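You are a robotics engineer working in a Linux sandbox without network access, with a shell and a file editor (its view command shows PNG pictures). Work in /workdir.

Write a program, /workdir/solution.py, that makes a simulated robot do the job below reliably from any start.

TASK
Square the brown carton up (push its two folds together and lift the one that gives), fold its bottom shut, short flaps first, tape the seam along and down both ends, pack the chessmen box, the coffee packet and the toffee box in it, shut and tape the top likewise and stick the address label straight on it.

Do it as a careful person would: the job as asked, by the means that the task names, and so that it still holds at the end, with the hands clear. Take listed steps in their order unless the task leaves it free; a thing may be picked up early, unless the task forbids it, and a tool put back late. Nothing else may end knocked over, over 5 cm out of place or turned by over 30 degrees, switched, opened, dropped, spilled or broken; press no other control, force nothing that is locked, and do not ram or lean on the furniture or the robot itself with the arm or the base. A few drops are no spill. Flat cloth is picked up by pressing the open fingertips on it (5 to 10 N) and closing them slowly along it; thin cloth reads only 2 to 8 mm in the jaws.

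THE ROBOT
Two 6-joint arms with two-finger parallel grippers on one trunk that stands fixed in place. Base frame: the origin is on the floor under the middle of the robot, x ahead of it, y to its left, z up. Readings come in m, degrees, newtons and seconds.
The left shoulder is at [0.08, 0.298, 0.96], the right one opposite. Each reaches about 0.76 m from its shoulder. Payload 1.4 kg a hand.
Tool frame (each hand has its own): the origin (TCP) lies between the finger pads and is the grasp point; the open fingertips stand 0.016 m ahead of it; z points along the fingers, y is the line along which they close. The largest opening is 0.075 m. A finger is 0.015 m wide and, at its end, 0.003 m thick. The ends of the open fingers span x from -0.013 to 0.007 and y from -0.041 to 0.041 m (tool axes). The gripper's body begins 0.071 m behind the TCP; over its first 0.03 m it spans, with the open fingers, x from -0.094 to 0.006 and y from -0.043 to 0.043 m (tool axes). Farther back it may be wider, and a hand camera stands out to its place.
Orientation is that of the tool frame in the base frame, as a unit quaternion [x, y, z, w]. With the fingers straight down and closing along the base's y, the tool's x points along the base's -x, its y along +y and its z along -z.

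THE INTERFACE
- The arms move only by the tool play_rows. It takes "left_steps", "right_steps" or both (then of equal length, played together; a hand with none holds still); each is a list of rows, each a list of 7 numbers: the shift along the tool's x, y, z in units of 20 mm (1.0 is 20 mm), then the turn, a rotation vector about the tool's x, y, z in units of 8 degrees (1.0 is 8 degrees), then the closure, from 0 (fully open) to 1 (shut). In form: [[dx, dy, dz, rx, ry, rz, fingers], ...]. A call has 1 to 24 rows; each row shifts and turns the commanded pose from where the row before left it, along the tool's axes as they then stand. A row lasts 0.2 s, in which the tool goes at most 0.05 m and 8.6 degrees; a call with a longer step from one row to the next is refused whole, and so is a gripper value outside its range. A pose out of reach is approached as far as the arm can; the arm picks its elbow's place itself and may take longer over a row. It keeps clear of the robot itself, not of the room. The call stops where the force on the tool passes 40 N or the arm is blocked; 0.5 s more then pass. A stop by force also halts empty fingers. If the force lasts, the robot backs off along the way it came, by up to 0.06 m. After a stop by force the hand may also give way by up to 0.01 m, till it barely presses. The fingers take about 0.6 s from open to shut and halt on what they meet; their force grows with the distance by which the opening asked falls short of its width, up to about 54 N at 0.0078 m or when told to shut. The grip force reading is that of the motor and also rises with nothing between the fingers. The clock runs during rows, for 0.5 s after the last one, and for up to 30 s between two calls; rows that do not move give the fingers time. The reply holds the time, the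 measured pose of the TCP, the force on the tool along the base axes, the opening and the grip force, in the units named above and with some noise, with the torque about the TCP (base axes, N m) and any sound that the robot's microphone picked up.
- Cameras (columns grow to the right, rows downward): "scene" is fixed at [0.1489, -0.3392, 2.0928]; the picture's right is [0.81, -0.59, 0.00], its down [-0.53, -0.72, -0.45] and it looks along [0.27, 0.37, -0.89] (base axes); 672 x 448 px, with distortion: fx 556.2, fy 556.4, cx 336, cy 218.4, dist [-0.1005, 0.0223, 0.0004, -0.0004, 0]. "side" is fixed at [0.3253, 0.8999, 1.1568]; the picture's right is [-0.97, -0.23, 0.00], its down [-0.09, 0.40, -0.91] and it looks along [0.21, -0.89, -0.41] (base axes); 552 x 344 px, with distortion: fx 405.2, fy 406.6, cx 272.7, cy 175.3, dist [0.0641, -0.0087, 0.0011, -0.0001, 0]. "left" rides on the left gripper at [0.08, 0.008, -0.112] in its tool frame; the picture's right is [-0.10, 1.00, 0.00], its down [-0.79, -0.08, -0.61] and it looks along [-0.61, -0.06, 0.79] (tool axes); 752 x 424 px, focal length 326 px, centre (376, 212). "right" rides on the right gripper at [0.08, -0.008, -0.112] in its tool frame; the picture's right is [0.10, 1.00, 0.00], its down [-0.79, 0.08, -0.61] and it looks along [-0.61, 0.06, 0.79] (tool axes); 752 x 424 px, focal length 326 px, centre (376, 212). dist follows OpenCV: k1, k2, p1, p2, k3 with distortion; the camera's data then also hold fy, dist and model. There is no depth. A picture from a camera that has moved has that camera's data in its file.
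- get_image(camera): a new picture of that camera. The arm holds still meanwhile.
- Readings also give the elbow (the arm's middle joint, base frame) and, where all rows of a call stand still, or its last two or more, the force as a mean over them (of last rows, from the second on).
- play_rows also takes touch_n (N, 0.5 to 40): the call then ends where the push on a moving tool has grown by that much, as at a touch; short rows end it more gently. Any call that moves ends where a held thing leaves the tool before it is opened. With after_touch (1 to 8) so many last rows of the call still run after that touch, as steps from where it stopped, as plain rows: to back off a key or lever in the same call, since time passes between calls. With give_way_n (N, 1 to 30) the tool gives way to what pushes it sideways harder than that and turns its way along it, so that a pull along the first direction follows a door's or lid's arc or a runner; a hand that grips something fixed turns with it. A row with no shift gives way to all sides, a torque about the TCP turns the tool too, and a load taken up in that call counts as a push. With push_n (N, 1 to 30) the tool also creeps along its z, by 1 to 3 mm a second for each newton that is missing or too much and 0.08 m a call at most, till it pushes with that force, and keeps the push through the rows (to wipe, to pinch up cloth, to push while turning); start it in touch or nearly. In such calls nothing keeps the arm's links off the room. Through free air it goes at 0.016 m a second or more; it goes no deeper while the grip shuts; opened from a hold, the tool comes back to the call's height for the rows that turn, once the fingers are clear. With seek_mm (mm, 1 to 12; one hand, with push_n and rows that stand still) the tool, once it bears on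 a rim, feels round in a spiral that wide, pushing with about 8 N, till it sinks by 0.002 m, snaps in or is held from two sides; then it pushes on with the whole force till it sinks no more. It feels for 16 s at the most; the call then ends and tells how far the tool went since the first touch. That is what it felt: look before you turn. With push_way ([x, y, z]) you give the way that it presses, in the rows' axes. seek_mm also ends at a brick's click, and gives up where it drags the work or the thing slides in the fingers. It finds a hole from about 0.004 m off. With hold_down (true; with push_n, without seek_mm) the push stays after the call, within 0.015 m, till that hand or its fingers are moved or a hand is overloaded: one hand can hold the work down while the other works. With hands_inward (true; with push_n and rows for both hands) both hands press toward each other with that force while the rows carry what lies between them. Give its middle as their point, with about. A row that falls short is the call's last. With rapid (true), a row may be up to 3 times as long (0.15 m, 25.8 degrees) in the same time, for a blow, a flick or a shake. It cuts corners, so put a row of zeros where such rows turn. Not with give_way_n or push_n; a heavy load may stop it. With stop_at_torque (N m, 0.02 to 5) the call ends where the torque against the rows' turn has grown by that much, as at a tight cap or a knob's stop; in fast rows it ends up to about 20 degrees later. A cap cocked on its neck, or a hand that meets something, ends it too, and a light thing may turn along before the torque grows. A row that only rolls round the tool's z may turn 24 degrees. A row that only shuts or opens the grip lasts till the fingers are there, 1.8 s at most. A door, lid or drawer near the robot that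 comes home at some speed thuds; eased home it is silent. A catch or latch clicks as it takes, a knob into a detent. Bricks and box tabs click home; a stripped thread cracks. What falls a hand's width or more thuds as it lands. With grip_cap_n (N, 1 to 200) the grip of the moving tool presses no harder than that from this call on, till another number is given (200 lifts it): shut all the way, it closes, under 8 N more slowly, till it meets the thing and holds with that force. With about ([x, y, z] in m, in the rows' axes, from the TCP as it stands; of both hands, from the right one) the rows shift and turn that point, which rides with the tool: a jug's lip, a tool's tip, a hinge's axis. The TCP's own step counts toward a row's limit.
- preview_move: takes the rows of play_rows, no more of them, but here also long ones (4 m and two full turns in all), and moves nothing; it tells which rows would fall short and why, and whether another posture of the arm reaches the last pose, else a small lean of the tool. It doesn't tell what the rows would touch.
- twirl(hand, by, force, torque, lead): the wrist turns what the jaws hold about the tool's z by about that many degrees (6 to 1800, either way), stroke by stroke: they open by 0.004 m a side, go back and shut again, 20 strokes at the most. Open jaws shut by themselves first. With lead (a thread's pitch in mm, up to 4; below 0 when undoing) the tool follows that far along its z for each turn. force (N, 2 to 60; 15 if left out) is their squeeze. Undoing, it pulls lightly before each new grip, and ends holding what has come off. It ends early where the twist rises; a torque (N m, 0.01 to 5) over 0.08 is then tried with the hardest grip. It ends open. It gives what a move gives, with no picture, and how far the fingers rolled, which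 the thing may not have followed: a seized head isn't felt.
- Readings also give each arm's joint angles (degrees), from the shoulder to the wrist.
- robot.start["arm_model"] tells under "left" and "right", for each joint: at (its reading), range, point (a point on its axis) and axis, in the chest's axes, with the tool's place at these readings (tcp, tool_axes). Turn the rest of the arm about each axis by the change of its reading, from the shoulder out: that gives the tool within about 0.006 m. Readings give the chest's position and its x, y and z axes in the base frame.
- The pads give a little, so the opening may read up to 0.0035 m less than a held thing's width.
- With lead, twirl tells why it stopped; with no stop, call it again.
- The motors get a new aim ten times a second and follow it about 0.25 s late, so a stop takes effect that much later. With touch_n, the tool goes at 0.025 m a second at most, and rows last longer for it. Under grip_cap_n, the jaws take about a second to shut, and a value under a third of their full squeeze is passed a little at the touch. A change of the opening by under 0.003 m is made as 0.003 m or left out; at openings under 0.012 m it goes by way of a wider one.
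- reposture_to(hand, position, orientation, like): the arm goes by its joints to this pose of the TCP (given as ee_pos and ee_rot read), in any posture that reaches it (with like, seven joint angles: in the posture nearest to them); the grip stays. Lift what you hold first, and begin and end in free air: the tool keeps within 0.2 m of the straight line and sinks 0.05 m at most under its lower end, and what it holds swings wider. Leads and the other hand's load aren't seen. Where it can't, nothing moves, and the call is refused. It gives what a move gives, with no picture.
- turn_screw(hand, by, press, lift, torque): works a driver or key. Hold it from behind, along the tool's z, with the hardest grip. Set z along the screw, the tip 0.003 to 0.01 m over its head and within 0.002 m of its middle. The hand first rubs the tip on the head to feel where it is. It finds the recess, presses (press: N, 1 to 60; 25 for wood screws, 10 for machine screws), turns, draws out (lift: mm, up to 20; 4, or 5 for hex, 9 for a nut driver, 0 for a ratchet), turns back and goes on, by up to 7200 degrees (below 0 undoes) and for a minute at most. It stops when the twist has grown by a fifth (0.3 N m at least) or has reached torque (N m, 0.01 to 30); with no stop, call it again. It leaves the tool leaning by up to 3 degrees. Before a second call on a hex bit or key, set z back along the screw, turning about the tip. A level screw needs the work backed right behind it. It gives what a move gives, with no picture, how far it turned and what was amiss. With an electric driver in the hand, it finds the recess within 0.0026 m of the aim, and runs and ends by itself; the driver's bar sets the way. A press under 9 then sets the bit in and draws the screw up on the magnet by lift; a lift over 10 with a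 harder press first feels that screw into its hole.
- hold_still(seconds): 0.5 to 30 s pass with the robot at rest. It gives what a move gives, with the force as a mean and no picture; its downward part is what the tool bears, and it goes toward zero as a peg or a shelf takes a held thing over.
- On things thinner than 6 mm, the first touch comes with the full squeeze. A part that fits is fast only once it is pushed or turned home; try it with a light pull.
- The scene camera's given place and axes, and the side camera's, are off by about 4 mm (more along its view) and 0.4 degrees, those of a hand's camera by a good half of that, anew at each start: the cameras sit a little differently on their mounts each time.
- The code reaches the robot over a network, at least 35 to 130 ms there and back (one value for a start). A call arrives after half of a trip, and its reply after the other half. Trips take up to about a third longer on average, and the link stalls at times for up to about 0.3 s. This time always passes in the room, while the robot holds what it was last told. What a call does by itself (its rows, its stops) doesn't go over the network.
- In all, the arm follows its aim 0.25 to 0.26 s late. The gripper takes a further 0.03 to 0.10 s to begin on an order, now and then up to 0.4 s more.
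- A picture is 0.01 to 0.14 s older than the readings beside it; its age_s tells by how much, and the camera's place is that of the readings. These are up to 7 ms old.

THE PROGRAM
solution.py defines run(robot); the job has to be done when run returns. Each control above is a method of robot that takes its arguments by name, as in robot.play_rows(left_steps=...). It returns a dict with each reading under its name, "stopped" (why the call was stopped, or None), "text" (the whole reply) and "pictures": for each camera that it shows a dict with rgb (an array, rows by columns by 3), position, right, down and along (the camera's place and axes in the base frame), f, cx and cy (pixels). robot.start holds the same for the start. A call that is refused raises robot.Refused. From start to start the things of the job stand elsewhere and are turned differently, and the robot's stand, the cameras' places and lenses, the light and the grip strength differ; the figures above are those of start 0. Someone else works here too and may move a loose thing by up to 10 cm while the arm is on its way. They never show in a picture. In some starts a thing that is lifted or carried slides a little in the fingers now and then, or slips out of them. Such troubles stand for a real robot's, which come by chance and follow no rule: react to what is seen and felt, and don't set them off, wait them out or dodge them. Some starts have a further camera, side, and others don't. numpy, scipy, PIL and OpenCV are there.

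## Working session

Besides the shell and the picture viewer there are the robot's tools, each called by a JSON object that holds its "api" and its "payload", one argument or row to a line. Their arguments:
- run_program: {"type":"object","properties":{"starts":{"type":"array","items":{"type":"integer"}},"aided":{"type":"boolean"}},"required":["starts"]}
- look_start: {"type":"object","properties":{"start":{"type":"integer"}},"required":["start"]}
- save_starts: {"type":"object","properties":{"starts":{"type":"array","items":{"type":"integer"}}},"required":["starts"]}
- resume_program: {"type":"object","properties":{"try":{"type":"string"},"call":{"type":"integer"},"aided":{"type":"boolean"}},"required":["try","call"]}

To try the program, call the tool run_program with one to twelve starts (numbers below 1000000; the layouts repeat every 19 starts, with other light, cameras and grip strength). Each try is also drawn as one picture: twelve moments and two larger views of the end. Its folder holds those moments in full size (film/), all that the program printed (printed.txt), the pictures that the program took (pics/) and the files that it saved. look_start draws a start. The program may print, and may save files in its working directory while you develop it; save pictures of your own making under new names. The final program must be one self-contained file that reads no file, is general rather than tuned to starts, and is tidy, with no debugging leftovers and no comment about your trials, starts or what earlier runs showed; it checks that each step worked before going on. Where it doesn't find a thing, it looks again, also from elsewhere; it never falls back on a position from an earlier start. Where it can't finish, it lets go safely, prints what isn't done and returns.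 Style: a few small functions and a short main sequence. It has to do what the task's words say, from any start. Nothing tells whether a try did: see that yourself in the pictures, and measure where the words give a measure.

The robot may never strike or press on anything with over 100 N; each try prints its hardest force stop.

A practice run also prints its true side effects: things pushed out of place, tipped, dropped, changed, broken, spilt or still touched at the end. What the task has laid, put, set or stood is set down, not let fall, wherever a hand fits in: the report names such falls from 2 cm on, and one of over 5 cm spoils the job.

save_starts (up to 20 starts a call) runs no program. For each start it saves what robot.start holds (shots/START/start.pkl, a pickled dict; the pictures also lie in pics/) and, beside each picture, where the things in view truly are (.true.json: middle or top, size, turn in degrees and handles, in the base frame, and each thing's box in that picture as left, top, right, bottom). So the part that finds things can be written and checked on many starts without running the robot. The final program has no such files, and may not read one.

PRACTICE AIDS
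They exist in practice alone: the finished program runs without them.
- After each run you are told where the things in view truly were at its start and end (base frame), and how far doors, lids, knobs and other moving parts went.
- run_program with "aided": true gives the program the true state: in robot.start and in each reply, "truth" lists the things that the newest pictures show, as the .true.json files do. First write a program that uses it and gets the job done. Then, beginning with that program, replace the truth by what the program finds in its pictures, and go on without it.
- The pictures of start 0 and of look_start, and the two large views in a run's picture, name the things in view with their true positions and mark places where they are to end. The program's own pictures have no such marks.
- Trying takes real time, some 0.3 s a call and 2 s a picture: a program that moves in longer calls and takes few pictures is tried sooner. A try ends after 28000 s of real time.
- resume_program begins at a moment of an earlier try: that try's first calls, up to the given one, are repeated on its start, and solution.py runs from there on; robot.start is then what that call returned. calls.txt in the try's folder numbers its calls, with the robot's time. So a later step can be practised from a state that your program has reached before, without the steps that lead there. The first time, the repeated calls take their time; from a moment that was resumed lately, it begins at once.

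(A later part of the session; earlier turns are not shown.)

```bash
cd /workdir; cat src/10_motion.py src/15_room.py
```

```text
import re
from functools import lru_cache, partial
from itertools import combinations, islice, product
from types import SimpleNamespace

import cv2
import numpy as np
from scipy.ndimage import maximum_filter1d
from scipy.spatial.distance import cdist
from scipy.spatial.transform import Rotation as Rot

HANDS = ("left", "right")
X, Y, Z = np.eye(3)


class Trouble(Exception):
    """A step didn't work."""


def require(condition, otherwise):
    if not condition:
        raise Trouble(otherwise)
    return condition


def unit(v):
    v = np.asarray(v, float)
    return v / np.linalg.norm(v)


def pose(p=(0, 0, 0), R=np.eye(3)):
    T = np.eye(4)
    T[:3, :3], T[:3, 3] = R, p
    return T


def turn(axis, degrees):
    return Rot.from_rotvec(unit(axis) * np.radians(degrees)).as_matrix()


def nudge(x):
    """A pose from a shift and a rotation vector in degrees."""
    return pose(x[:3], Rot.from_rotvec(np.radians(x[3:6])).as_matrix())


def aim(z, x):
    """The tool's axes with the fingers along z and the camera's side toward x."""
    z = unit(z)
    y = unit(np.cross(z, x))
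    return np.column_stack([np.cross(y, z), y, z])


def at(T, p):
    return np.asarray(p, float) @ T[:3, :3].T + T[:3, 3]


inv = np.linalg.inv
DOWN = aim(-Z, -X)


def apart(A, B):
    """The distance and the angle (degrees) between two poses."""
    return np.linalg.norm(A[:3, 3] - B[:3, 3]), np.degrees(Rot.from_matrix(A[:3, :3].T @ B[:3, :3]).magnitude())


def blend(A, B, s):
    w = Rot.from_matrix(A[:3, :3].T @ B[:3, :3]).as_rotvec()
    return pose(A[:3, 3] + s * (B[:3, 3] - A[:3, 3]), A[:3, :3] @ Rot.from_rotvec(s * w).as_matrix())


class Arm:
    """Closed-form kinematics of one arm. Joint angles are in degrees; the true ones differ from the readings, and the arm sits a little off its place."""

    STIFFNESS = np.radians([230, 230, 230, 12, 12, 12])
    WEIGHTS, SAG = np.array([0, 12.8, 8.8, 4.4, 0, 8.8]), np.array([0, 0.047, 0.055, 0.25, 0.25, 0])

    def __init__(self, model, chest):
        base, shoulder, _, elbow, wrist, bend, roll = np.array(model["point"]) + chest
        q, tool = np.radians(model["at"]), pose(model["tcp"] + np.array(chest), np.array(model["tool_axes"]).T)
        self.range = np.delete(model["range"], 2, axis=0)
        self.base, self.side = np.r_[base[:2], shoulder[2]], np.sign(model["axis"][0][2])
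        self.inset, self.upper, self.fore = (np.linalg.norm(d) for d in (shoulder - self.base, elbow - shoulder, wrist - elbow))
        self.crook = q[1] + q[3] - np.arccos((wrist - elbow)[2] / self.fore)
        link = unit(np.cross(model["axis"][4], model["axis"][5]))
        link *= (bend - wrist) @ link
        self.link, self.centre = np.linalg.norm(link), at(inv(tool), wrist + link)
        self.adjust(np.zeros(6), np.zeros(6))

    def adjust(self, offset, seat):
        self.offset, self.seat = offset, pose(self.base) @ nudge(seat) @ spun(Y, -0.7) @ pose(-self.base)
        self.unseat = inv(self.seat)

    def chain(self, q):
        """The tool's pose, and a point on each joint's axis with that axis."""
        a = np.radians(q)
        out = np.array([np.cos(a[0]), self.side * np.sin(a[0]), 0])
        across = np.array([-out[1], out[0], 0])
        upper, fore, link, bend = (np.sin(t) * out + np.cos(t) * Z for t in (a[1], a[1] + a[2] - self.crook, a[1:4].sum(), a[1:4].sum() + np.pi / 2))
        base, shoulder, elbow, wrist, centre = self.base + np.cumsum([0 * Z, self.inset * out, self.upper * upper, self.fore * fore, self.link * link], axis=0)
        z = np.sin(a[4]) * link + self.side * np.cos(a[4]) * across
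        y = np.sin(a[4]) * across - self.side * np.cos(a[4]) * link
        c, s = np.cos(a[5]), self.side * np.sin(a[5])
        R = np.column_stack([c * bend + s * y, c * y - s * bend, z])
        axes = np.array([self.side * Z, across, across, across, self.side * bend, self.side * z])
        return self.seat @ pose(centre - R @ self.centre, R), at(self.seat, [base, shoulder, elbow, wrist, centre, centre]), axes @ self.seat[:3, :3].T

    def solve(self, T):
        """Joint angles for a tool pose, and how many degrees they keep from their limits (below 0: out of reach)."""
        T = self.unseat @ T
        reach = at(T, self.centre) - self.base
        yaw = np.arctan2(reach[1], reach[0])
        out, across = np.array([[np.cos(yaw), np.sin(yaw), 0], [-np.sin(yaw), np.cos(yaw), 0]])
        z = T[:3, 2]
        pitch = np.pi - np.arctan2(z @ out, -z[2])
        bend = np.cos(pitch) * out - np.sin(pitch) * Z
        r, h = reach @ out - self.inset - self.link * np.sin(pitch), reach[2] - self.link * np.cos(pitch)
        cosine = (r * r + h * h - self.upper ** 2 - self.fore ** 2) / (2 * self.upper * self.fore)
        elbow = np.arccos(np.clip(cosine, -1, 1))
        shoulder = np.arctan2(r, h) - np.arctan2(self.fore * np.sin(elbow), self.upper + self.fore * np.cos(elbow))
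        roll = self.side * np.arctan2(-T[:3, 1] @ bend, T[:3, 0] @ bend)
        q = np.degrees([self.side * yaw, shoulder, elbow + self.crook, pitch - shoulder - elbow - self.crook, np.arccos(np.clip(self.side * z @ across, -1, 1)), roll])
        read = q - self.offset
        return q, min((read - self.range[:, 0]).min(), (self.range[:, 1] - read).min(), (0.985 - cosine) * 150)

    def droop(self, q):
        """How far each joint gives, unread, under the weight of the links beyond it."""
        T, points, axes = self.chain(q)
        levers = np.vstack([(points[:-1] + points[1:]) / 2, at(T, (-0.035, 0, -0.11))]) - points[:, None]
        torque = np.triu(levers[..., 0] * axes[:, 1:2] - levers[..., 1] * axes[:, :1]) @ self.WEIGHTS
        return self.SAG * torque + 0.1 * np.tanh(torque / 0.15)

    def sense(self, T):
        """The true joint angles at which the robot reads this pose."""
        q = self.solve(self.seat @ T)[0] + self.offset
        return q + self.droop(q)

    def jacobian(self, q):
        T, points, axes = self.chain(q)
        return np.vstack([np.cross(axes, T[:3, 3] - points).T, axes.T])

    def order(self, T, wrench):
        """The pose to command so that the soft arm is truly at T while it exerts this force and torque."""
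        q, margin = self.solve(T)
        if margin < -3:
            raise Trouble("a pose is out of reach")
        q = q - self.offset - self.droop(q) + wrench @ self.jacobian(q) / self.STIFFNESS
        return self.unseat @ self.chain(np.clip(q, self.range[:, 0] + [1, 1, 18, 1, 1, 1], self.range[:, 1] - 1))[0]


class Step:
    """A pose of the tool with the force that a point of the tool exerts there."""

    def __init__(self, T, force=(0, 0, 0), point=(0, 0, 0.016)):
        self.T, self.wrench = T, np.r_[force, np.cross(T[:3, :3] @ point, force)]

    def toward(self, other, s):
        step = Step(blend(self.T, other.T, s))
        step.wrench = self.wrench + s * (other.wrench - self.wrench)
        return step


def camera_pose(picture):
    return pose(picture["position"], Rot.from_matrix(np.column_stack([picture[k] for k in ("right", "down", "along")])).as_matrix())


def short_steps(lines):
    """The hands' poses after the first ones, with others between them where a step is too long for a row."""
    for last, line in zip(lines, lines[1:]):
        n = 1 + int(max(max(np.array(apart(last[h], line[h])) / (0.048, 8.4)) for h in line))
        yield from ({h: blend(last[h], line[h], (k + 1) / n) for h in line} for k in range(n))


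def row(A, B, closure):
    D = inv(A) @ B
    return np.r_[D[:3, 3] / 0.02, Rot.from_matrix(D[:3, :3]).as_rotvec(degrees=True) / 8, closure].tolist()


class Body:
    """Moves both hands through true poses and keeps the latest readings."""

    def __init__(self, robot):
        self.robot, self.now, self.heard, self.clamped, self.astray = robot, robot.start, "", {}, set()
        self.arm = {h: Arm(self.now["arm_model"][h], self.now["chest position"]) for h in HANDS}
        self.told = {h: self.read(h) for h in HANDS}
        self.goal = {h: Step(self.tool(h)) for h in HANDS}
        self.closure = {h: 0.0 for h in HANDS}
        self.load = {h: (0, np.zeros(3)) for h in HANDS}
        self.lens = {h: inv(self.told[h]) @ camera_pose(self.now["pictures"][h]) for h in HANDS}
        self.mount = {camera: np.zeros(6) for camera in self.now["pictures"]}

    def read(self, hand):
        return pose(self.now[hand + "_ee_pos"], Rot.from_quat(self.now[hand + "_ee_rot"]).as_matrix())

    def joints(self, hand):
        return self.arm[hand].sense(self.read(hand))

    def tool(self, hand):
        return self.arm[hand].chain(self.joints(hand))[0]

    def opening(self, hand):
        return self.now[hand + "_opening"]

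    def picture(self, camera):
        return self.robot.get_image(camera=camera)["pictures"][camera]

    def order(self, hand, step):
        weight, centre = self.load[hand]
        return self.arm[hand].order(step.T, step.wrench + Step(step.T, weight * Z, centre).wrench)

    def play(self, tracks, **options):
        """Play the steps, one a row where they are short enough. Losing touch with what isn't clamped doesn't end them."""
        lines = [{h: self.order(h, step) for h, step in zip(tracks, steps)} for steps in zip(*tracks.values())]
        while lines:
            lines = list(short_steps([self.told, *lines]))
            rows = {h + "_steps": [row(a[h], b[h], self.closure[h]) for a, b in zip([self.told, *lines], lines[:24])] for h in tracks}
            self.now = self.robot.play_rows(**rows, **options)
            self.heard += str(self.now.get("heard", ""))
            why = self.now["stopped"] or next((f"{k}: {v}" for k, v in self.now.items() if "out of reach" in k), None)
            self.told.update(lines[:24][-1])
            if why:
                self.told, self.astray = {h: self.read(h) for h in HANDS}, set(HANDS)
                if "left the tool" not in why or any(self.opening(h) < width / 2 for h, width in self.clamped.items()):
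                    self.goal = {h: Step(self.tool(h)) for h in HANDS}
                    raise Trouble(why)
                print("   went on after:", why[:70])  # dbg
            lines = lines[int(re.search(r"row (\d+)|$", why)[1] or 1) if why else 24:]
        self.goal.update({h: track[-1] for h, track in tracks.items()})

    def move(self, speed=0.15, spin=35, rest=0, **ways):
        """Each named hand goes straight through its poses or steps; the hands keep time with each other."""
        ways = {h: [self.goal[h]] + [s if isinstance(s, Step) else Step(s) for s in (w if isinstance(w, list) else [w])] for h, w in ways.items()}
        tracks = {h: [] for h in ways}
        for i in range(1, max(map(len, ways.values()))):
            legs = {h: (w[min(i - 1, len(w) - 1)], w[min(i, len(w) - 1)]) for h, w in ways.items()}
            seconds = max(max(np.array(apart(a.T, b.T)) / (speed, spin)) + np.linalg.norm(a.wrench[:3] - b.wrench[:3]) / 20 for a, b in legs.values())
            n = max(1, int(np.ceil(seconds / 0.2 - 1e-6)))
            for h, (a, b) in legs.items():
                tracks[h] += [a.toward(b, (k + 1) / n) for k in range(n)]
        self.play({h: t + t[-1:] * rest for h, t in tracks.items()})

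    def pair(self, steps, **pace):
        """Both hands go through steps that are given side by side."""
        self.move(**dict(zip(HANDS, map(list, zip(*steps)))), **pace)

    def swing(self, hand, way, speed=0.2, spin=38, rest=0):
        """Go through these joint angles on straight lines of the joints."""
        arm, track = self.arm[hand], []
        for q0, q1 in zip(way, way[1:]):
            poses = [arm.chain(q)[0] for q in np.linspace(q0, q1, 11)]
            n = int(np.ceil(50 * max(max(d / speed, a / spin) for d, a in map(apart, poses, poses[1:])))) or 1
            track += [Step(arm.chain(q)[0]) for q in np.linspace(q0, q1, n + 1)[1:]]
        if hand in self.astray:
            self.play({hand: track[:2]})
            self.realign(hand)
            track = track[2:] or track[-1:]
        self.play({hand: track + track[-1:] * rest})

    def realign(self, hand):
        """A stop leaves the commanded pose uncertain; in free air it can be set anew."""
        T = self.told[hand]
        self.astray.discard(hand)
        self.now = self.robot.reposture_to(hand=hand, position=T[:3, 3].tolist(), orientation=Rot.from_matrix(T[:3, :3]).as_quat().tolist(), like=list(self.now[hand + "_joint angles"]))

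    def wait(self, seconds):
        self.now = self.robot.hold_still(seconds=seconds)

    def grip(self, hand, closure, rows=1, **options):
        self.closure[hand] = closure
        self.clamped.pop(hand, None)
        self.play({hand: [self.goal[hand]] * rows}, **options)


TIP = 0.016


def tip(p, R, point=(0, 0, TIP)):
    """The tool pose that puts this point of the tool at p."""
    return pose(np.asarray(p) - R @ point, R)


def up(T, height):
    return pose(height * Z) @ T


def back(T, distance):
    return T @ pose(-distance * Z)


def heading(T):
    return np.degrees(np.arctan2(T[1, 0], T[0, 0]))


def spun(axis, degrees):
    return pose(R=turn(axis, degrees))


def leaning(azimuth, lean, tilt=0):
    """Tool axes with the fingers pointing down and toward an azimuth, the camera behind and below them."""
    return turn(Z, azimuth) @ turn(Y, -lean) @ turn(X, tilt) @ DOWN


def hand_balls():
    """Balls (x, y, z, radius, finger's side) that fill the gripper, in its tool frame."""
    balls = [(x, y, -0.084, 0.015, 0) for x in np.linspace(-0.082, -0.006, 5) for y in np.linspace(-0.031, 0.031, 4)]
    balls += [(-0.044, 0, z, 0.03, 0) for z in (-0.115, -0.14, -0.166)]
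    balls += [(x, 0, -0.126, 0.007, 0) for x in (0, 0.02, 0.04, 0.06)] + [(0.09, 0, -0.126, 0.021, 0)]
    for depth in (0.002, 0.012, 0.024, 0.036, 0.048, 0.06, 0.074):
        r, back = 0.0015 + 0.12 * depth, -0.001 - 0.7 * depth - 5.5 * depth ** 2
        balls += [(x, side * r, TIP - depth, r, side) for side in (-1, 1) for x in np.linspace(0.007 - r, back, 2 + int(depth / 0.015))]
    return np.array(balls)


HAND = hand_balls()


CUBE = np.array([[i, j, k] for i in (0, 1) for j in (0, 1) for k in (0, 1)])
EDGES = np.array([(a, a | bit) for a in range(8) for bit in (1, 2, 4) if not a & bit])


def block(x, y, z):
    """The corners of a box with these spans."""
    return np.where(CUBE, [x[1], y[1], z[1]], [x[0], y[0], z[0]]).astype(float)


TRUNK = np.array([block((-0.12, 0.16), (-0.47, 0.47), (0.79, 0.877)), block((-0.08, 0), (-0.04, 0.04), (0.87, 2))]
                 + [block((0.02, 0.12), (y - 0.045, y + 0.045), (0.87, 1)) for y in (-0.3, 0.3)])


def balls(arm, q, gap):
    """Centres and radii of balls that fill the hand, wrist and forearm."""
    T, points, axes = arm.chain(q)
    elbow, wrist, centre = points[2:5]
    behind = -arm.side * axes[4]
    links = [centre + 0.07 * behind, (centre + wrist) / 2 + 0.055 * behind, *np.linspace(wrist, elbow, 7)]
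    return np.vstack([at(T, HAND[:, :3] + np.outer(HAND[:, 4], gap / 2 * Y)), links]), np.r_[HAND[:, 3], [0.037] * len(links)]


def hulls(arm, q, gap):
    """Convex shapes that hold the fingers, the hand and the links."""
    centres, radii = balls(arm, q, gap)
    T, points, _ = arm.chain(q)
    cubes = np.r_[centres, points[1:2]][:, None] + np.r_[radii + 0.005, 0.045][:, None, None] * (2 * CUBE - 1) @ T[:3, :3].T
    hand, links = cubes[:len(HAND)], cubes[len(HAND):]
    return [part.reshape(-1, 3) for part in (hand[HAND[:, 4] < 0], hand[HAND[:, 4] > 0], hand[:23], hand[23:28], np.r_[hand[22:23], links[:3]], links[2:-1], links[-2:])]


def distances(points, boxes):
    """How far each point lies outside each box."""
    sides = boxes[:, [4, 2, 1]] - boxes[:, :1]
    size = np.linalg.norm(sides, axis=2)
    axes = sides / size[..., None]
    d = np.abs((points @ axes.reshape(-1, 3).T).reshape(len(points), -1, 3) - np.einsum("bij,bj->bi", axes, boxes.mean(1))) - size / 2
    return np.linalg.norm(np.maximum(d, 0), axis=2) + np.minimum(d.max(2), 0)


LATTICE = np.prod(1 - np.abs(np.array(list(product(np.linspace(0, 1, 5), repeat=3)))[:, None] - CUBE), axis=2)


def between(thing, boxes):
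    """The distance between a thing and some boxes."""
    return min(distances((LATTICE @ a).reshape(-1, 3), b).min() for a, b in ((thing.solid(), boxes), (boxes, thing.solid())))


class Thing:
    """Boxes in a frame of their own; the first so many of them show in its colour."""

    def __init__(self, T, parts, colour=None, coloured=None):
        self.pose, self.parts, self.colour, self.coloured = T, np.reshape(parts, (-1, 8, 3)), colour, coloured
        self.size = np.ptp(self.parts[0], axis=0)

    def boxes(self):
        return at(self.pose, self.parts)

    solid = boxes

    def moved(self, T):
        return Thing(T, self.parts, self.colour, self.coloured)

    def varied(self, x):
        return self.moved(self.pose @ nudge(x))

    def spread(self):
        """How far the thing may be from its known pose when it slides and turns on the table."""
        across = np.abs(self.pose[2, :3]).round()
        return np.r_[0.00001 + 0.015 * (1 - across), 0.001 + 8 * across]


class Room:
    """What stands around the robot, the places planned for the work, and ways that keep clear."""

    def __init__(self, body):
        self.body, self.packed, self.lost, self.sealed, self.labelling = body, [], set(), False, None
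        self.things, self.places, self.held, self.homes, self.seen = {}, {}, {}, {}, {}

    def besides(self, **things):
        """This room with some things added or replaced, for planning."""
        room = Room(self.body)
        room.things = {**self.things, **things}
        return room

    def spare(self, thing, skip=(), overhang=0.0):
        """The room that a thing would have on the table."""
        points = thing.solid().reshape(-1, 3)
        low, high = self.things["table"].parts[0, [0, 7], :2]
        others = np.concatenate([t.solid() for name, t in self.things.items() if name not in (*skip, "table")])
        return min(between(thing, others), np.minimum(points[:, :2] - low, high - points[:, :2]).min() + overhang)

    def shape(self, hand, q, gap=None):
        arm = self.body.arm[hand]
        centres, radii = balls(arm, q, self.body.opening(hand) if gap is None else gap)
        if hand in self.held:
            name, grip = self.held[hand]
            centres = np.vstack([centres, *at(arm.chain(q)[0] @ inv(grip), LATTICE[::4] @ self.things[name].parts)])
        return centres, np.pad(radii, (0, len(centres) - len(radii)))

    def gauge(self, hand, skip=(), gap=None):
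        """A function that tells the room left around this arm at given joint angles."""
        skip = (*skip, *(name for name, _ in self.held.values()))
        boxes = np.concatenate([thing.boxes() for name, thing in self.things.items() if name not in skip])
        other = HANDS[hand == "left"]
        theirs, sizes = self.shape(other, self.body.arm[other].solve(REST[other])[0] if "resting" in skip else self.body.joints(other))

        def clearance(q):
            centres, radii = self.shape(hand, q, gap)
            if "fingers" in skip:
                radii[:len(HAND)][HAND[:, 2] > -0.04] = -1
            upper = np.linspace(*self.body.arm[hand].chain(q)[1][1:3], 7)
            own = min((distances(centres, TRUNK).min(1) - radii).min(), (cdist(centres[:28], upper).min(1) - radii[:28]).min() - 0.042)
            if own < 0.04:
                read, fat = balls(self.body.arm[hand], q - self.body.arm[hand].offset, gap or 0)
                own = min(own, (distances(at(self.body.arm[hand].unseat, read), TRUNK).min(1) - fat).min() - 0.009)
            near = min((distances(centres, boxes).min(1) - radii).min(), 4 * own)
            return near if other in skip else min(near, (cdist(centres, theirs) - radii[:, None] - sizes).min() - 0.025 * ("resting" in skip))
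        return clearance

    def choose(self, options, skip, gap, fits=None, least=0.15):
        """Of options (poses by hand, handicap, result), the result of the one that the arms take most easily, or None.

        An option's ease runs from 0 to 1; fits(result) may lower it."""
        gauge = lru_cache(partial(self.gauge, skip=skip if "resting" in skip else (*skip, *HANDS), gap=gap))
        best, chosen = -np.inf, None
        for ways, handicap, result in sorted(options, key=lambda option: option[1]):
            ease, needed, postures = 1, max(least, best + handicap), []
            for hand, T in ((h, T) for h, poses in ways.items() for T in poses if ease > needed):
                q, margin = self.body.arm[hand].solve(T)
                ease = min(ease, margin / 15, (80 - abs(q[4] - 90)) / 15)
                postures.append((hand, q))
            for hand, q in postures:
                ease = min(ease, gauge(hand)(q) / 0.015) if ease > needed else ease
            ease = min(ease, fits(result)) if fits and ease > needed else ease
            if ease > needed:
                best, chosen = ease - handicap, result
                self.ease = (round(float(ease), 2), round(float(handicap), 2))  # dbg
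        return chosen

    def travel(self, hand, T, keep=0.025, skip=(), **pace):
        """Take the hand to a pose through free air."""
        arm = self.body.arm[hand]
        clearance = self.gauge(hand, skip, max(self.body.opening(hand), 0.075 * (1 - self.body.closure[hand])))
        for margin in (keep, keep / 2, keep / 5):
            way = find_way(arm, clearance, self.body.goal[hand].T, T, margin)
            if way:
                return self.body.swing(hand, way, **pace)
            print("   travel", hand, "lacks", margin)  # dbg
        raise Trouble(f"there is no free way for the {hand} hand")


LEVERS = np.radians([0.4, 0.4, 0.35, 0.25, 0.2, 0.12])


def find_way(arm, clearance, start, goal, keep):
    """Joint angles between which straight moves keep clear, found by growing a tree from either end."""
    rng = np.random.default_rng(0)
    ends = np.array([arm.solve(start)[0], arm.solve(goal)[0]])
    tight = np.array([clearance(q) for q in ends]) - 0.003

    def free(a, b):
        qs = rng.permutation(np.linspace(a, b, 2 + int(np.abs(a - b) @ LEVERS / 0.015)))
        return all(clearance(q) >= min(keep, *(tight + 0.12 * np.abs(ends - q) @ LEVERS)) for q in qs)

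    if free(*ends):
        return list(ends)
    trees = [[[q]] for q in ends]
    for n in range(600):
        tree, other = trees[n % 2], trees[1 - n % 2]
        branch = tree[-1] if n < 8 else tree[rng.integers(len(tree))]
        spread = rng.normal(0, rng.uniform(0.2, 1), 6) * (n >= 8)
        q, margin = arm.solve(pose(0.04 * Z + 0.08 * spread[:3]) @ arm.chain(branch[-1])[0] @ nudge(spread * [0, 0, 0, 20, 20, 20]))
        if margin > 3 and free(branch[-1], q):
            tree.append(branch + [q])
            nearest = min(other, key=lambda b: np.abs(b[-1] - q) @ LEVERS)
            for mate in (nearest, other[-1]):
                if free(q, mate[-1]):
                    way = (tree[-1] + mate[::-1])[::1 - n % 2 * 2]
                    for k in range(len(way) - 2, 0, -1):
                        if free(way[k - 1], way[k + 1]):
                            del way[k]
                    return way
    return None
```

```bash
cd /workdir; cat src/35_square.py src/80_main.py src/90_debug.py
```

```text
OUTER = (0, -0.0375, TIP)


def left_fold(flat):
    """The frame on the table at the middle of the lying carton's left fold, with y to the left."""
    return flat.wall(0) @ pose((-LONG / 2, -CARD, 0), aim(Y, -Z))


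def at_folds(flat, angle, shift=0.0, force=0.0, away=0.0, height=0.0, catch=0.003):
    """The left and the right fingertip on the folds when the carton has opened to this angle; catch raises the right one."""
    F, a, y = left_fold(flat), np.radians(angle), -shift * ramp(angle, min(flat.angle + 28, 80), 100)
    across = np.array([0, LONG + WIDE * np.cos(a), -WIDE * np.sin(a)])
    left = tip((0, y + 0.002 + away, 0.01 * ramp(angle, 14, 36) + height), turn(X, -32) @ DOWN, (0, -0.003, TIP))
    right = tip((0, y - away, height + catch - 0.0065 * ramp(angle, 12, 50)) - across, turn(X, 30) @ DOWN, OUTER)
    push = force * F[:3, :3] @ unit(across)
    return Step(F @ left, -push - 3 * Z * (force > 0 and angle < 14)), Step(F @ right, push, OUTER)


def on_top(tube, angle, force=0.0, roll=1.0):
    """The right fingertip on the lying tube's upper wall, which it shears to this angle."""
    a, R = np.radians(angle), leaning(45 * ramp(roll, 0.2, 1), 32 + 18 * roll, 12 - 17 * ramp(roll, 0, 0.5))
    T = tip((0, 0.065 - LONG - WIDE * np.cos(a), WIDE * np.sin(a) + 2 * CARD), R, (0.007, 0.0375, TIP))
    return Step(left_fold(tube) @ T, -force * Z, (0, 0.0375, TIP))


def squared(flat, shift):
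    return Carton(left_fold(flat) @ pose((0, -shift - LONG / 2, WIDE / 2 + CARD), LYING))


def squaring_place(room, skip=()):
    """Where the flat carton should lie, how far it goes to the right while it opens, and the space that all this takes."""
    flat, options = room.things["carton"], []
    goals = [flat.pose] + [T @ pose(flat.pose[2, 3] * Z, LYING) for T in grid(range(36, 51, 2), range(2, 35, 2), range(-10, 31, 8))]
    for shift in (0.03, 0.08, 0.12, 0.16, 0.2):
        tube = squared(flat, shift)
        left, right = zip(at_folds(flat, flat.angle, away=0.012), at_folds(flat, 100, shift))
        ways = dict(left=[s.T for s in left], right=[s.T for s in (*right, *(on_top(tube, a, 0, ramp(a, 102, 135)) for a in (100, 112, 124, 135)))] + scoop(tube))
        for T in goals:
            D = T @ inv(flat.pose)
            options.append(({h: D @ w for h, w in ways.items()}, 0.3 * effort(T, flat.pose) + 0.45 * (T is not flat.pose) + 1.5 * abs(shift - 0.08), (T, shift)))

    def space(T, shift):
        fingers = at(T, [block((-0.24, 0.24), (0, 0.02), (-0.03, 0.03))])
        return Thing(np.eye(4), [flat.moved(blend(flat.pose, T, s)).solid() for s in (0.25, 0.5, 0.75, 1)] + [squared(flat.moved(T), shift).solid(), fingers])

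    least = min(0.005, room.spare(flat, ("carton", *skip), 0.07) - 0.004)
    T, shift = require(room.choose(options, ("carton", "fingers", *skip), 0.075, lambda option: room.spare(space(*option), ("carton", *skip), 0.07) > least),
                       "there is no room to square the carton")
    return T, shift, space(T, shift)


def level_fingertip(b, flat):
    """Touch the table with the right fingertip and raise it from there to the middle of the fold; returns the catch for that."""
    folds, rise = partial(at_folds, flat, flat.angle), WIDE * np.sin(np.radians(flat.angle))
    b.pair([folds(away=0.012, height=0.02), folds(away=0.01, height=-0.001, catch=-0.003 - rise)], speed=0.05, rest=1)
    wanted, catch = at(b.tool("right"), OUTER)[2] + 0.002 + rise, 0.0
    for away in (0.01, 0.008, 0.005):
        b.pair([folds(away=away, height=-0.001, catch=catch)], speed=0.04)
        catch += wanted - at(b.tool("right"), OUTER)[2]
    return catch - 0.001


def open_up(b, room, shift):
    """Push the flat carton's folds together and lift the right one, which gives."""
    def push(*stages, speed=0.07):
        b.pair([at_folds(flat, max(angle, flat.angle), shift, force if angle >= flat.angle else min(force, 4), catch=catch) for angle, force in stages], speed=speed)
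        check(b, room, stages[-1])
        return np.linalg.norm(at(b.tool("left"), (0, -0.003, TIP)) - at(b.tool("right"), OUTER))

    b.closure.update(left=1, right=0)
    flat = room.things["carton"]
    for hand, step in zip(HANDS, at_folds(flat, flat.angle, away=0.012, height=0.025)):
        room.travel(hand, step.T, rest=1)
    flat = confirm(b, room, "carton")
    flat = set_on(Carton(flat.pose, 2), flat.pose) if flat.angle < 6 else flat
    catch = level_fingertip(b, flat) if flat.angle < 12 else 0.003
    b.pair([at_folds(flat, flat.angle, away=0.005 + 0.007 * (flat.angle >= 12), catch=catch)], speed=0.05)
    span = push((2, 0), (2, 6), speed=0.04)
    print("   span", round(span, 4), round(catch, 4))  # dbg
    require(span > 0.35 or flat.angle > 12, "the fingertips miss the folds")
    room.things["carton"] = squared(flat, shift)
    room.homes["carton"] = room.things["carton"].pose
    push((6, 8), (7, 22))
    if push((12, 20), (16, 17), (20, 14), (30, 8)) > span - 0.007 and flat.angle < 12:
        push((20, 8), (10, 8), (2, 6), (2, 0))
        raise Trouble("the carton doesn't open")
    push((40, 6), (50, 5), (60, 5), (70, 4), (80, 4), (90, 4), (100, 4))


def overbend(b, room):
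    """Shear the open tube well past square and hold it there, so that it springs back to square."""
    tube, left = room.things["carton"], b.goal["left"].T
    b.move(left=pose(-0.002 * tube.pose[:3, 0]) @ left, right=on_top(tube, 100, roll=0), speed=0.06)
    b.move(right=on_top(tube, 102, 8, 0))
    check(b, room, "on top")
    b.move(left=[back(left, 0.03), pose(-0.03 * tube.pose[:3, 0]) @ back(left, 0.07)])
    rest(b, room, "left")
    b.move(right=[on_top(tube, a, 8, (a - 102) / 33) for a in range(105, 136, 5)], speed=0.08)
    check(b, room, "over")
    b.wait(20)
    room.things["carton"] = tube
    b.move(right=[on_top(tube, a, 3) for a in range(135, 89, -5)] + [up(on_top(tube, 90).T, 0.04)], speed=0.08)


def slide_flat(b, room):
    """Slide the flat carton to where it can be squared; returns how far it may go to the right while it opens."""
    for _ in range(4):
        T, shift, room.places["flat"] = squaring_place(room)
        if T is room.things["carton"].pose:
            return shift
        drag(b, room, "carton", T, dict(left=(-0.13, 0.006, 0), right=(0.13, 0.006, 0)), 5)
    raise Trouble("the flat carton doesn't slide into place")


def square(b, room):
    if abs(room.things["carton"].angle - 90) > 10:
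        open_up(b, room, slide_flat(b, room))
        overbend(b, room)
        rest(b, room, "right")
        require(abs(find(b, room, "carton", *postures(room)).angle - 90) < 10, "the carton doesn't stay square")


def free_hands(b, room):
    """Stop pressing, put back what is carried, let go of the carton and draw the hands back. Only the label stays in hand."""
    b.move(**{hand: b.goal[hand].T for hand in HANDS})
    for hand in HANDS:
        if hand in room.held and hand in b.clamped and b.opening(hand) > 0.01:
            put(b, room, hand, room.things[room.held[hand][0]].pose)
        elif hand in b.clamped or b.closure[hand] == 1 and b.opening(hand) > 0.001:
            let_go(b, room, hand, b.opening(hand) + 0.03)
            b.move(**{hand: back(b.goal[hand].T, 0.04)}, speed=0.08)
    free = [hand for hand in HANDS if hand not in room.held]
    for hand in free * 3:
        try:
            rest(b, room, hand)
        except Trouble as trouble:
            print("Trouble:", trouble)
            b.move(**{hand: back(b.goal[hand].T, 0.04)}, speed=0.06)
    rest(b, room, *free)


def review(b, room):
    """See where everything is now."""
    views = look(b)
    for name in [name for name in room.things if name in MODELS and not room.held]:
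        guesses = postures(room) if name == "carton" else [room.things[name]]
        if not locate(room, name, views, guesses) and name in ("carton", *room.lost):
            find(b, room, name, *guesses)


def with_room(*steps):
    def step(b, room):
        for part in (make_room, *steps):
            part(b, room)
    return step


def put_gun_back(b, room):
    if effort(room.things["gun"].pose, room.homes["gun"]) > 0.08:
        move_gun(b, room, [room.homes["gun"]])
        rest(b, room, "left")


STEPS = [("find the things", survey), ("plan the work", plan_places), ("lay the carton ready", with_room(slide_flat)), ("square the carton", with_room(square)), ("stand it up", with_room(stand)),
         ("shut and tape the bottom", with_room(fold, tape)), ("lay the carton on its side", with_room(lay)), ("stand it on its bottom", with_room(stand)),
         *((f"pack the {name}", partial(pack, name=name)) for name in GOODS),
         ("shut and tape the top", with_room(fold, tape)), ("stick the label on", address), ("put the tape gun back", put_gun_back)]


def attempt(b, room, step):
    """Do a step from free hands and a fresh look; if something goes wrong, begin it again."""
    for _ in range(5):
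        try:
            if room.places:
                free_hands(b, room)
                review(b, room)
            step(b, room)
            return True
        except (Trouble, b.robot.Refused) as trouble:
            print("Trouble:", trouble)
            troubled(b, room)  # dbg
    return False


def work(b, room, first=0, last=99):
    for k, (text, step) in list(enumerate(STEPS))[first:last + 1]:
        mark(b, room, k, text)
        if not attempt(b, room, step):
            print("Not done:", "; ".join(text for text, _ in STEPS[k:]))
            return attempt(b, room, free_hands)


def run(robot):
    b = Body(robot)
    work(b, Room(b))


import pickle
import sys
import time
import traceback

np.set_printoptions(precision=4, suppress=True, linewidth=200)


Body.force = lambda self, hand: np.array(self.now[hand + "_ft_force"])


def true_carton(T, last=None):
    """pose (z toward the true bottom), angle, folds of (true top, true bottom)."""
    sides = ("front", "right", "back", "left")
    angle = next((T[f"brown carton {s} wall"]["now"] for s in ("left", "right") if f"brown carton {s} wall" in T), 90)
    folds = [[T.get(f"brown carton {s} {e} flap", {}).get("now", last[2][k][i] if last else 0) for i, s in enumerate(sides)] for k, e in enumerate(("top", "bottom"))]
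    M = Carton(np.eye(4), angle, *folds).boxes().mean(1)
    names = [n for s in sides for n in ("brown carton" if s == "front" else f"brown carton {s} wall", f"brown carton {s} top flap", f"brown carton {s} bottom flap")]
    A, B = np.array([(m, T[n]["centre"]) for m, n in zip(M, names) if n in T]).transpose(1, 0, 2)
    R = Rot.align_vectors(B - B.mean(0), A - A.mean(0))[0].as_matrix()
    return pose(B.mean(0) - R @ A.mean(0), R), angle, folds


def truly(b, name, like=None):
    T = {t["name"]: t for t in getattr(b.robot, "truth", None) or []}
    if name == "carton" and sum("carton" in n for n in T) > 3:
        b.last = P, a, f = true_carton(T, getattr(b, "last", None))
        return Carton(P, a, *f).renamed(like.pose[:3, :3] if like else turn(Z, 50))
    t = T.get(dict(gun="red tape gun", label="address label").get(name, name))
    if t:
        thing = MODELS[name].moved(pose(t["centre"], turn(Z, t["yaw"] + 90 * (name == "label"))) @ pose((-0.093, -0.017, 0) if name == "gun" else (0, 0, 0)))
        thing.tilt = t.get("tilt")
        return thing


def report(room, name, thing, met, tries):
    b = room.body
    t = truly(b, name, thing)
    e = ""
    if t:
        e = f"err={((thing.pose - t.pose)[:3, 3] * 1000).round().astype(int)} {(heading(thing.pose) - heading(t.pose) + 90) % 180 - 90:.1f}" + (f" a{thing.angle - t.angle:.0f}" if name == "carton" else f" tilt {t.tilt}" * bool(t.tilt))
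    if met < 0.45 or name == "carton" or tries == 0 or (t and (np.linalg.norm((thing.pose - t.pose)[:3, 3]) > 0.008 or abs((heading(thing.pose) - heading(t.pose) + 90) % 180 - 90) > 4)):
      print(f"  see #{getattr(b.robot, 'n', 0)} {name[:6]} met={met:.2f}/{tries}", thing if name == "carton" else f"{thing.pose[:3, 3].round(3)} yaw={heading(thing.pose):.0f}", e)


def check(b, room, tag):
    if hasattr(b, "dry"):
        return b.dry(tag)
    for c in globals().get("CAMS", ()):
        b.picture(c)
    lag = lambda h: np.round((at(b.tool(h), TIP * Z) - at(b.goal[h].T, TIP * Z)) * 1000).astype(int)
    print(f" {tag} #{b.robot.n}", tag not in ("gripped", "put") and truly(b, "carton", room.things.get("carton")) or "", *[f"| {h[0]} {lag(h)} {apart(b.tool(h), b.goal[h].T)[1]:.0f}d F={b.force(h).round().astype(int)} o={b.opening(h) * 1000:.1f}" for h in HANDS if apart(b.goal[h].T, REST[h])[0] > 0.02 and (h in room.held or not room.held)], b.now.get("heard", "")[:30])


def troubled(b, room):
    print("   at", "/".join(f"{f.name}" for f in traceback.extract_tb(sys.exc_info()[2])[1:]), f"#{b.robot.n}", [round(b.opening(h) * 1000, 1) for h in HANDS], b.heard[-30:])
    b.troubles = getattr(b, "troubles", 0) + 1
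    if b.troubles > globals().get("TROUBLES", 12):
        raise RuntimeError("enough")


def true_roller(b, c):
    C = truly(b, "carton", c)
    for t in b.robot.truth or []:
        if "gun" in t["name"] and C:
            h = t["handles"][0]
            m, h = at(inv(up(C.pose, TOP)), [t["centre"], h["centre"] if isinstance(h, dict) else h])
            z = complex(*(m - h)[::2]) / complex(0.093, -0.017)
            p = complex(*m[::2]) + z / abs(z) * complex(0.231 - 0.093, 0.05)
            return f"true {p.real * 1000:.0f} {(h[1] + (m - h)[1] * 2.48) * 1000:.0f} {p.imag * 1000:.0f} s{np.degrees(np.angle(-z)):.0f} c{(at(inv(c.pose), C.pose[:3, 3]) * 1000).round().astype(int)}"
    return ""


def rolled(b, c, grip):
    if not hasattr(b, "dry"):
        P = at(inv(c.pose) @ b.tool("left") @ inv(grip), ROLLER) - TOP * Z
        print(f"  roller #{b.robot.n}", (P * 1000).round().astype(int), (b.force("left") @ c.pose[:3, :3]).round().astype(int), true_roller(b, c), f"o={b.opening('left') * 1000:.1f}", b.now.get("heard", "")[:40])
        for k in globals().get("CAMS", ()):
            b.picture(k)


class Logged:
    """Counts and records the calls."""

    def __init__(self, robot, first=0):
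        self.robot, self.start, self.Refused, self.n, self.log, self.truth = robot, robot.start, robot.Refused, first, [], None
        self.states = {}

    def __getattr__(self, name):
        def call(**k):
            self.states[self.n] = pickle.dumps(snapshot(*self.owner, None))
            r = getattr(self.robot, name)(**k)
            self.n += 1
            self.truth = (self.truth or []) * (name == "get_image") + (r.get("truth") or [])
            self.log.append(dict(n=self.n, name=name, args={a: v for a, v in k.items() if "steps" not in a}, **{a: v for a, v in r.items() if a not in ("pictures", "text")}))
            return r
        return call


def plain(v):
    if isinstance(v, (Thing, Carton, Step, Arm)):
        return ("object", type(v).__name__, plain(vars(v)))
    return {k: plain(x) for k, x in v.items()} if isinstance(v, dict) else v


def revive(v):
    if isinstance(v, tuple) and len(v) == 3 and isinstance(v[0], str) and v[0] == "object":
        o = object.__new__(globals()[v[1]])
        vars(o).update(revive(v[2]))
        return o
    return {k: revive(x) for k, x in v.items()} if isinstance(v, dict) else v


def snapshot(b, room, k):
    return plain(dict(k=k, n=b.robot.n, body={a: v for a, v in vars(b).items() if a not in ("robot", "now")}, room={a: v for a, v in vars(room).items() if a != "body"}))


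def mark(b, room, k, text):
    print(f"== {k} {text} #{getattr(b.robot, 'n', 0)} t={b.now['time']:.0f} cpu={time.process_time():.0f}")
    if not hasattr(b, "dry"):
        pickle.dump(snapshot(b, room, k), open(f"state{k}.pkl", "wb"))


final_run = run


def run(robot):
    state, last = None, 99
    if "STATES" in globals():
        now = robot.start if "time" in robot.start else robot.hold_still(seconds=0.5)
        _, raw, last = min(STATES, key=lambda s: abs(s[0] - now["time"]))
        state = revive(pickle.loads(raw))
        state["n"] += now is not robot.start
    robot = Logged(robot, state["n"] if state else 0)
    if state:
        b = object.__new__(Body)
        vars(b).update({"clamped": {}, "astray": set(), **state["body"]}, robot=robot, now=now)
    else:
        b = Body(robot)
    room = Room(b)
    vars(room).update(state["room"] if state else {})
    robot.owner = b, room
    try:
        if "test" in globals():
            test(b, room)
        else:
            work(b, room, state["k"] if state else 0, last)
    except Exception:
        print("".join(l[:150] + "\n" for l in traceback.format_exc().split("\n") if "~~" not in l and "^^" not in l))
    pickle.dump(robot.log, open("log.pkl", "wb"))
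    pickle.dump({**robot.states, robot.n: pickle.dumps(snapshot(b, room, None))}, open("states.pkl", "wb"))
    print(" " * 3000)
```

```bash
cd /workdir; cat src/40_handle.py src/45_fold.py; cat tools/brief.sh; ls runs | tail -30
```

```text
HOLD = on_flap(-0.03, 0.055, -52, -1)
TILT = 24


def low_way(room, carton, goal, hands):
    """Poses of the carton on a low way to the goal that clears the other things and along which the hands(pose) reach."""
    def clear(way):
        return min(distances((LATTICE @ carton.moved(T).boxes()).reshape(-1, 3), others).min() for T in way[1:-1]) / 0.025

    others, options = np.concatenate([thing.solid() for name, thing in room.things.items() if name not in ("carton", "table")]), []
    for lift, x, y in product((0.025, 0.06, 0.095), (0, -0.03, 0.03), (0, 0.025, 0.05, -0.025)):
        way = [set_on(carton, pose(np.sin(np.pi * s) ** 0.5 * np.array([x, y, 0])) @ blend(carton.pose, goal, s), lift).pose for s in np.linspace(0, 1, 9)]
        options.append(({hand: [hands(T)[hand] for T in way] for hand in hands(goal)}, 4 * lift + 2 * np.hypot(x, y), way))
    way = room.choose(options, ("carton",), 0, clear, least=-9)
    print("   low way", next(k for k, o in enumerate(options) if o[2] is way), room.ease)  # dbg
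    return way


def hold(b, room, hand="right", side=0, grip=HOLD):
    """Take the carton by an open flap."""
    b.closure[hand] = 0.4
    room.travel(hand, back(room.things["carton"].flap(side) @ grip, 0.06), keep=0.02, rest=1)
    T = confirm(b, room, "carton").flap(side) @ grip
    b.move(**{hand: [back(T, 0.05), T]}, speed=0.08)
    clamp(b, hand, CARD)
    check(b, room, "held")


def release(b, room, hand):
    let_go(b, room, hand, 0.035)
    b.move(**{hand: back(b.goal[hand].T, 0.06)}, rest=1)
    return find(b, room, "carton")


def slide(b, room, goal, force):
    """Slide the carton to a pose by a fingertip of each hand on its upper face."""
    carton = room.things["carton"]
    top = np.r_[carton.pose[:2, 3], carton.boxes()[..., 2].max()]
    drag(b, room, "carton", goal, {hand: at(inv(carton.pose), top + y * Y) for hand, y in zip(HANDS, (0.075, -0.075))}, force)


def flap_grips(carton, goal):
    """Options for taking the carton all or part of the way to the goal by an open flap."""
    for share, hand, side, skew, facing in product((1, 0.5, 0.25), HANDS, np.flatnonzero(carton.over < 15), (52, 30, 10, -15), (-1, 1)):
        T, grip = blend(carton.pose, goal, share), on_flap(0.03 * facing * (1 - side % 2), 0.055, skew * facing, facing)
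        poses = [back(c.flap(side) @ grip, d) for c in (carton, carton.moved(T)) for d in (0.06, 0)]
        yield {hand: poses}, 2 * (1 - share) + side % 2 / 3 + abs(skew - 45) / 200, (hand, side, grip, T)


def bring(b, room, place):
    """Slide the carton to a pose, by one of its flaps if a hand can take one."""
    for _ in range(4):
        carton = room.things["carton"] = room.things["carton"].renamed(place[:3, :3])
        goal = set_on(carton, place).pose
        if effort(goal, carton.pose) < 0.065:
            return
        chosen = room.choose(flap_grips(carton, goal), ("carton",), 0.045)
        if not chosen:
            slide(b, room, goal, 5)
            continue
        hand, side, grip, T = chosen
        print("  bring", hand, side, carton, "->", T[:2, 3].round(3), room.ease)  # dbg
        rest(b, room, HANDS[hand == "left"])
        hold(b, room, hand, side, grip)
        room.things["carton"] = room.things["carton"].moved(T)
        end = room.things["carton"].flap(side) @ grip
        b.move(**{hand: pose(0.007 * unit((end - b.goal[hand].T)[:3, 3] * (1, 1, 0))) @ end}, speed=0.08)
        release(b, room, hand)
        rest(b, room, hand)


def scoop(lying):
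    """The right hand's poses before and on the upper flap of the lying carton."""
    T = lying.flap(2, 0) @ pose(0.065 * Z) @ spun(X, TILT) @ pose(-0.065 * Z) @ HOLD
    return [back(T, 0.06), T]


def stand(b, room):
    """Lift the lying carton by its upper flap and stand it on its far end."""
    if room.things["carton"].stands():
        return
    room.things["carton"] = room.things["carton"].renamed(LYING)
    if not room.choose([({"right": scoop(room.things["carton"])}, 0, True)], ("carton",), 0.05, least=0.1):
        bring(b, room, room.homes["carton"])
    b.closure["right"] = 0.35
    room.travel("right", scoop(room.things["carton"])[0], keep=0.015, rest=1)
    carton = confirm(b, room, "carton")
    edge = carton.flap(0, under=True) @ pose((0, -CARD, FLAP * (carton.under[0] < 45)))
    tipped = [edge @ spun(X, t) @ inv(edge) @ carton.pose for t in np.linspace(0, TILT, 4)]
    grip, goal = inv(carton.pose) @ carton.flap(2, 0) @ HOLD, set_on(carton, room.places["work"].pose @ spun(Z, 180))
    way = low_way(room, carton.moved(tipped[-1]), goal.pose, lambda T: {"right": T @ grip})
    b.move(right=scoop(carton), speed=0.06)
    b.grip("right", 0.8, 2)
    b.move(right=[tip(at(T @ grip, TIP * Z), b.goal["right"].T[:3, :3]) for T in tipped], speed=0.08)
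    clamp(b, "right", CARD)
    room.things["carton"] = goal.renamed(room.places["work"].pose[:3, :3])
    b.move(right=[T @ grip for T in way], speed=0.1, spin=25)
    b.move(right=goal.pose @ grip, speed=0.04)
    check(b, room, "stood")
    release(b, room, "right")
    room.places.pop("flat", None)


def at_ends(T, force=0.0, away=0.0):
    """The left and the right fingertip on the end walls of a carton in this pose."""
    axle, end = np.array([0, 0.035, 0.008]), (LONG / 2 + CARD + 0.002 + away) * X
    pivot = aim(Z, T[:3, 0]) @ turn(X, 40 * T[2, 2] - 15) @ leaning(0, 51) @ turn(Z, -35 * T[2, 2])
    return Step(T @ tip(axle + end, leaning(-90, 70, -26)), -force * T[:3, 0]), Step(tip(at(T, axle - end), pivot), force * T[:3, 0])


def lay(b, room):
    """Take the standing carton between both hands and roll it onto its side: the left one drives, the right one is the pivot."""
    if not room.things["carton"].stands():
        return
    bring(b, room, room.places["work"].pose)
    b.closure.update(left=1, right=1)
    for hand, step in zip(HANDS, at_ends(room.things["carton"].pose, away=0.025)):
        room.travel(hand, step.T, keep=0.02, rest=1)
    carton = confirm(b, room, "carton")
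    goal = set_on(carton, room.places["lying"].pose @ spun(X, 90))
    way = low_way(room, carton, goal.pose, lambda T: {hand: step.T for hand, step in zip(HANDS, at_ends(T))})
    b.pair([at_ends(carton.pose, away=0.02), at_ends(carton.pose), at_ends(carton.pose, 10)], speed=0.04)
    check(b, room, "squeezed")
    room.things["carton"] = goal.renamed(LYING)
    room.homes["carton"] = room.things["carton"].pose
    b.pair([at_ends(T, 10) for T in way], speed=0.1, spin=30)
    check(b, room, "turned")
    b.pair([at_ends(goal.pose, 10), at_ends(goal.pose), at_ends(goal.pose, away=0.025)], speed=0.04)
    rest(b, room, "left")
    find(b, room, "carton")


def pusher(carton, side, fold, along, R, finger=0.0, out=0.058):
    """A fingertip that pushes on the outside of a flap; R is in the carton's axes."""
    flap = carton.flap(side, fold)
    T = tip(at(flap, (along, -CARD - 0.003, out)), carton.pose[:3, :3] @ R, (0.002, finger, TIP - 0.002))
    return Step(T, (6, 4)[side % 2] * ramp(fold, -1, 10) * flap[:3, 1])


def on_far_flap(carton, fold):
    R = leaning(0, np.interp(fold, (0, 90, 170), (0, 15, 30)), np.interp(fold, (30, 90), (-28, -8)))
    return pusher(carton, 1, fold, np.interp(fold, (50, 90), (-0.04, -0.005)), R)


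def on_left_flap(carton, fold):
    return pusher(carton, 2, fold, 0.075, leaning(-90, np.interp(fold, (-20, 20), (40, 50))))


def astride(carton, fold):
    """The right hand, open around its long flap, with the inner finger on the near short flap."""
    return pusher(carton, 3, fold, 0.065, HOLD[:3, :3], out=0.05)


def holder(carton, along, aside=0.0):
    """The right hand's pose with a fingertip on each shut flap."""
    return carton.pose @ tip((along, aside, TOP), leaning(52, 57), (0.007, 0, TIP))


def bracing(step, push, axis):
    """A step of the hand that holds the carton, with most of the other hand's push along an axis taken up."""
    return Step(step.T, step.wrench[:3] - 0.75 * (push.wrench[:3] @ axis) * axis)


def fold_far(b, room):
    """The left hand starts the far short flap in its jaws and then creases it so far in that it stays level."""
    c = room.things["carton"]
    upright, aside = c.flap(0, 0) @ HOLD, c.flap(0, -12) @ HOLD
    folds = np.linspace(0, (165 if c.under[0] < 45 else 156) + 8 * (c.over[1] > 60), 17)
    if c.over[1] < 15:
        way = [c.flap(1, a) @ on_flap(-0.005, 0.053, 38, 1) for a in range(0, 51, 10)]
        b.closure["left"] = 0.3
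        room.travel("left", back(way[0], 0.05), keep=0.02)
        b.move(left=way[0], speed=0.08)
        clamp(b, "left", CARD)
        b.move(left=way, right=[blend(upright, aside, s) for s in np.linspace(0, 1, 6)], spin=25)
        c.over[1] = 25
        b.move(left=way[3], right=upright)
        b.grip("left", 0.6, 2)
        b.move(left=back(way[3], 0.05), speed=0.1)
    b.closure["left"] = 1
    way = [on_far_flap(c, a) for a in folds]
    room.travel("left", way[0].T, keep=0.02)
    c.over[1] = 88
    b.move(left=way, right=[bracing(Step(blend(upright, aside, ramp(a, 80, 120))), push, c.pose[:3, 0]) for a, push in zip(folds, way)], speed=0.07)
    check(b, room, "flap 1")
    b.wait(10)
    b.move(left=[way[-3].T, way[-6].T, back(way[-7].T, 0.1)], right=[aside, upright], speed=0.1)


def fold_near(b, room):
    """The left hand creases the near short flap; the right one holds it down until the left long flap lies over it."""
    c = room.things["carton"]
    way = [pusher(c, 3, a, -0.025, leaning(-90, np.interp(a, (30, 90), (45, 27)), np.interp(a, (30, 90), (0, -20)))) for a in range(-20, 101, 10)]
    room.travel("left", up(way[0].T, 0.03), keep=0.02)
    c.over[3] = 55
    b.move(left=way, speed=0.07)
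    check(b, room, "flap 3")
    b.move(left=back(way[-3].T, 0.1))
    way = [on_left_flap(c, a) for a in range(-20, 91, 10)]
    room.travel("left", way[0].T, keep=0.02)
    b.closure["right"] = 0.63
    b.move(right=c.flap(0, 0) @ pose(0.012 * Y) @ HOLD, speed=0.03)
    b.move(right=[up(astride(c, 20).T, 0.01), astride(c, 20).T, astride(c, 40).T] + [astride(c, a) for a in range(60, 101, 10)], speed=0.08)
    check(b, room, "astride")
    held = [bracing(astride(c, 100), push, c.pose[:3, 1]) for push in way]
    b.move(left=way[:9], right=held[:9], speed=0.07)
    check(b, room, "started")
    lag = ((b.tool("left") - way[8].T) - (b.tool("right") - held[8].T))[:3, 3] @ c.pose[:3, 1]
    print("   lag", round(lag, 4))  # dbg
    if lag > 0.028:
        b.move(left=way[0], right=held[0], speed=0.07)
        raise Trouble("the long flap catches on a short one")
    c.over[2:] = 50, 80
    b.move(left=way[9:], right=held[9:], speed=0.07)
    check(b, room, "flap 2")
    b.move(left=[s.T for s in way[:4:-1]], speed=0.1)


def fold_long(b, room):
    """The left hand presses its long flap down, the right one folds the other and then holds both."""
    c = room.things["carton"]
    way = [pusher(c, 2, a, -0.085, leaning(-95, 55)).T for a in range(30, 91, 15)]
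    b.closure["left"] = 1
    room.travel("left", way[0], keep=0.01)
    c.over[1:] = 90
    b.move(left=way + [Step(way[-1], -15 * Z)], speed=0.1)
    check(b, room, "again")
    if c.over[0] < 15:
        way = [c.flap(0, a) @ on_flap(-0.055, 0.053, -58, -1) for a in range(0, 51, 10)]
        b.move(right=[c.flap(0, 0) @ pose(0.012 * Y * (b.closure["right"] < 1)) @ HOLD, way[0]], speed=0.08)
        clamp(b, "right", CARD)
        b.move(right=way, spin=25)
        c.over[0] = 26
        b.move(right=way[3])
        b.grip("right", 0.6, 2)
        b.move(right=pose(0.04 * c.flap(0, 30)[:3, 2]) @ way[3])
    way = [pusher(c, 0, a, np.interp(a, (40, 90), (0.06, 0.07)), leaning(np.interp(a, (20, 90), (25, 52)), 57), finger=-0.039) for a in range(0, 91, 15)]
    b.closure["right"] = 0
    room.travel("right", up(way[0].T, 0.03), keep=0.008)
    c.over[0] = 90
    b.move(right=way + [Step(holder(c, 0.04), -18 * Z)], speed=0.07)
    b.move(left=back(b.goal["left"].T, 0.08))
    check(b, room, "shut")


def fold(b, room):
    """Fold the standing carton's upper end shut, short flaps first. The right hand stays on it."""
    room.sealed = False
    if room.things["carton"].over.max() < 15:
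        bring(b, room, room.places["work"].pose)
    if room.things["carton"].over[0] < 15:
        hold(b, room)
    if room.things["carton"].over[2] < 30:
        fold_far(b, room)
        fold_near(b, room)
    fold_long(b, room)
#!/bin/bash
# brief.sh RUNPREFIX [context lines] : steps and troubles only
for d in /workdir/runs/$1*; do echo "#### $(basename $d)"; grep -v "roller #" $d/printed.txt | sed 's/  */ /g; s/ (the readings are.*//; s/the force on the tool passed its limit/force/; s/ z=[-0-9.]*//; s/un=\[0 0 0 0\] //; s/un=\[90 90 90 90\] //' | grep -B${2:-0} -E "^Trouble|^ at |^Not done|Error|label off|hangs|^flat|^place" --no-group-separator | cut -c1-170 | uniq -c | sed 's/^ *1 //' | head -${3:-40}; grep "^==" $d/printed.txt | tail -1; done
078_start43
078_start44
078_start46
078_start47
078_start49
078_start50
078_start55
078_start56
079_start55
080_start47
081_start57
081_start58
081_start61
081_start62
081_start64
081_start66
081_start67
081_start68
081_start70
081_start71
081_start72
081_start75
082_start57
082_start64
082_start67
082_start71
083_start57
083_start62
083_start64
083_start71
```

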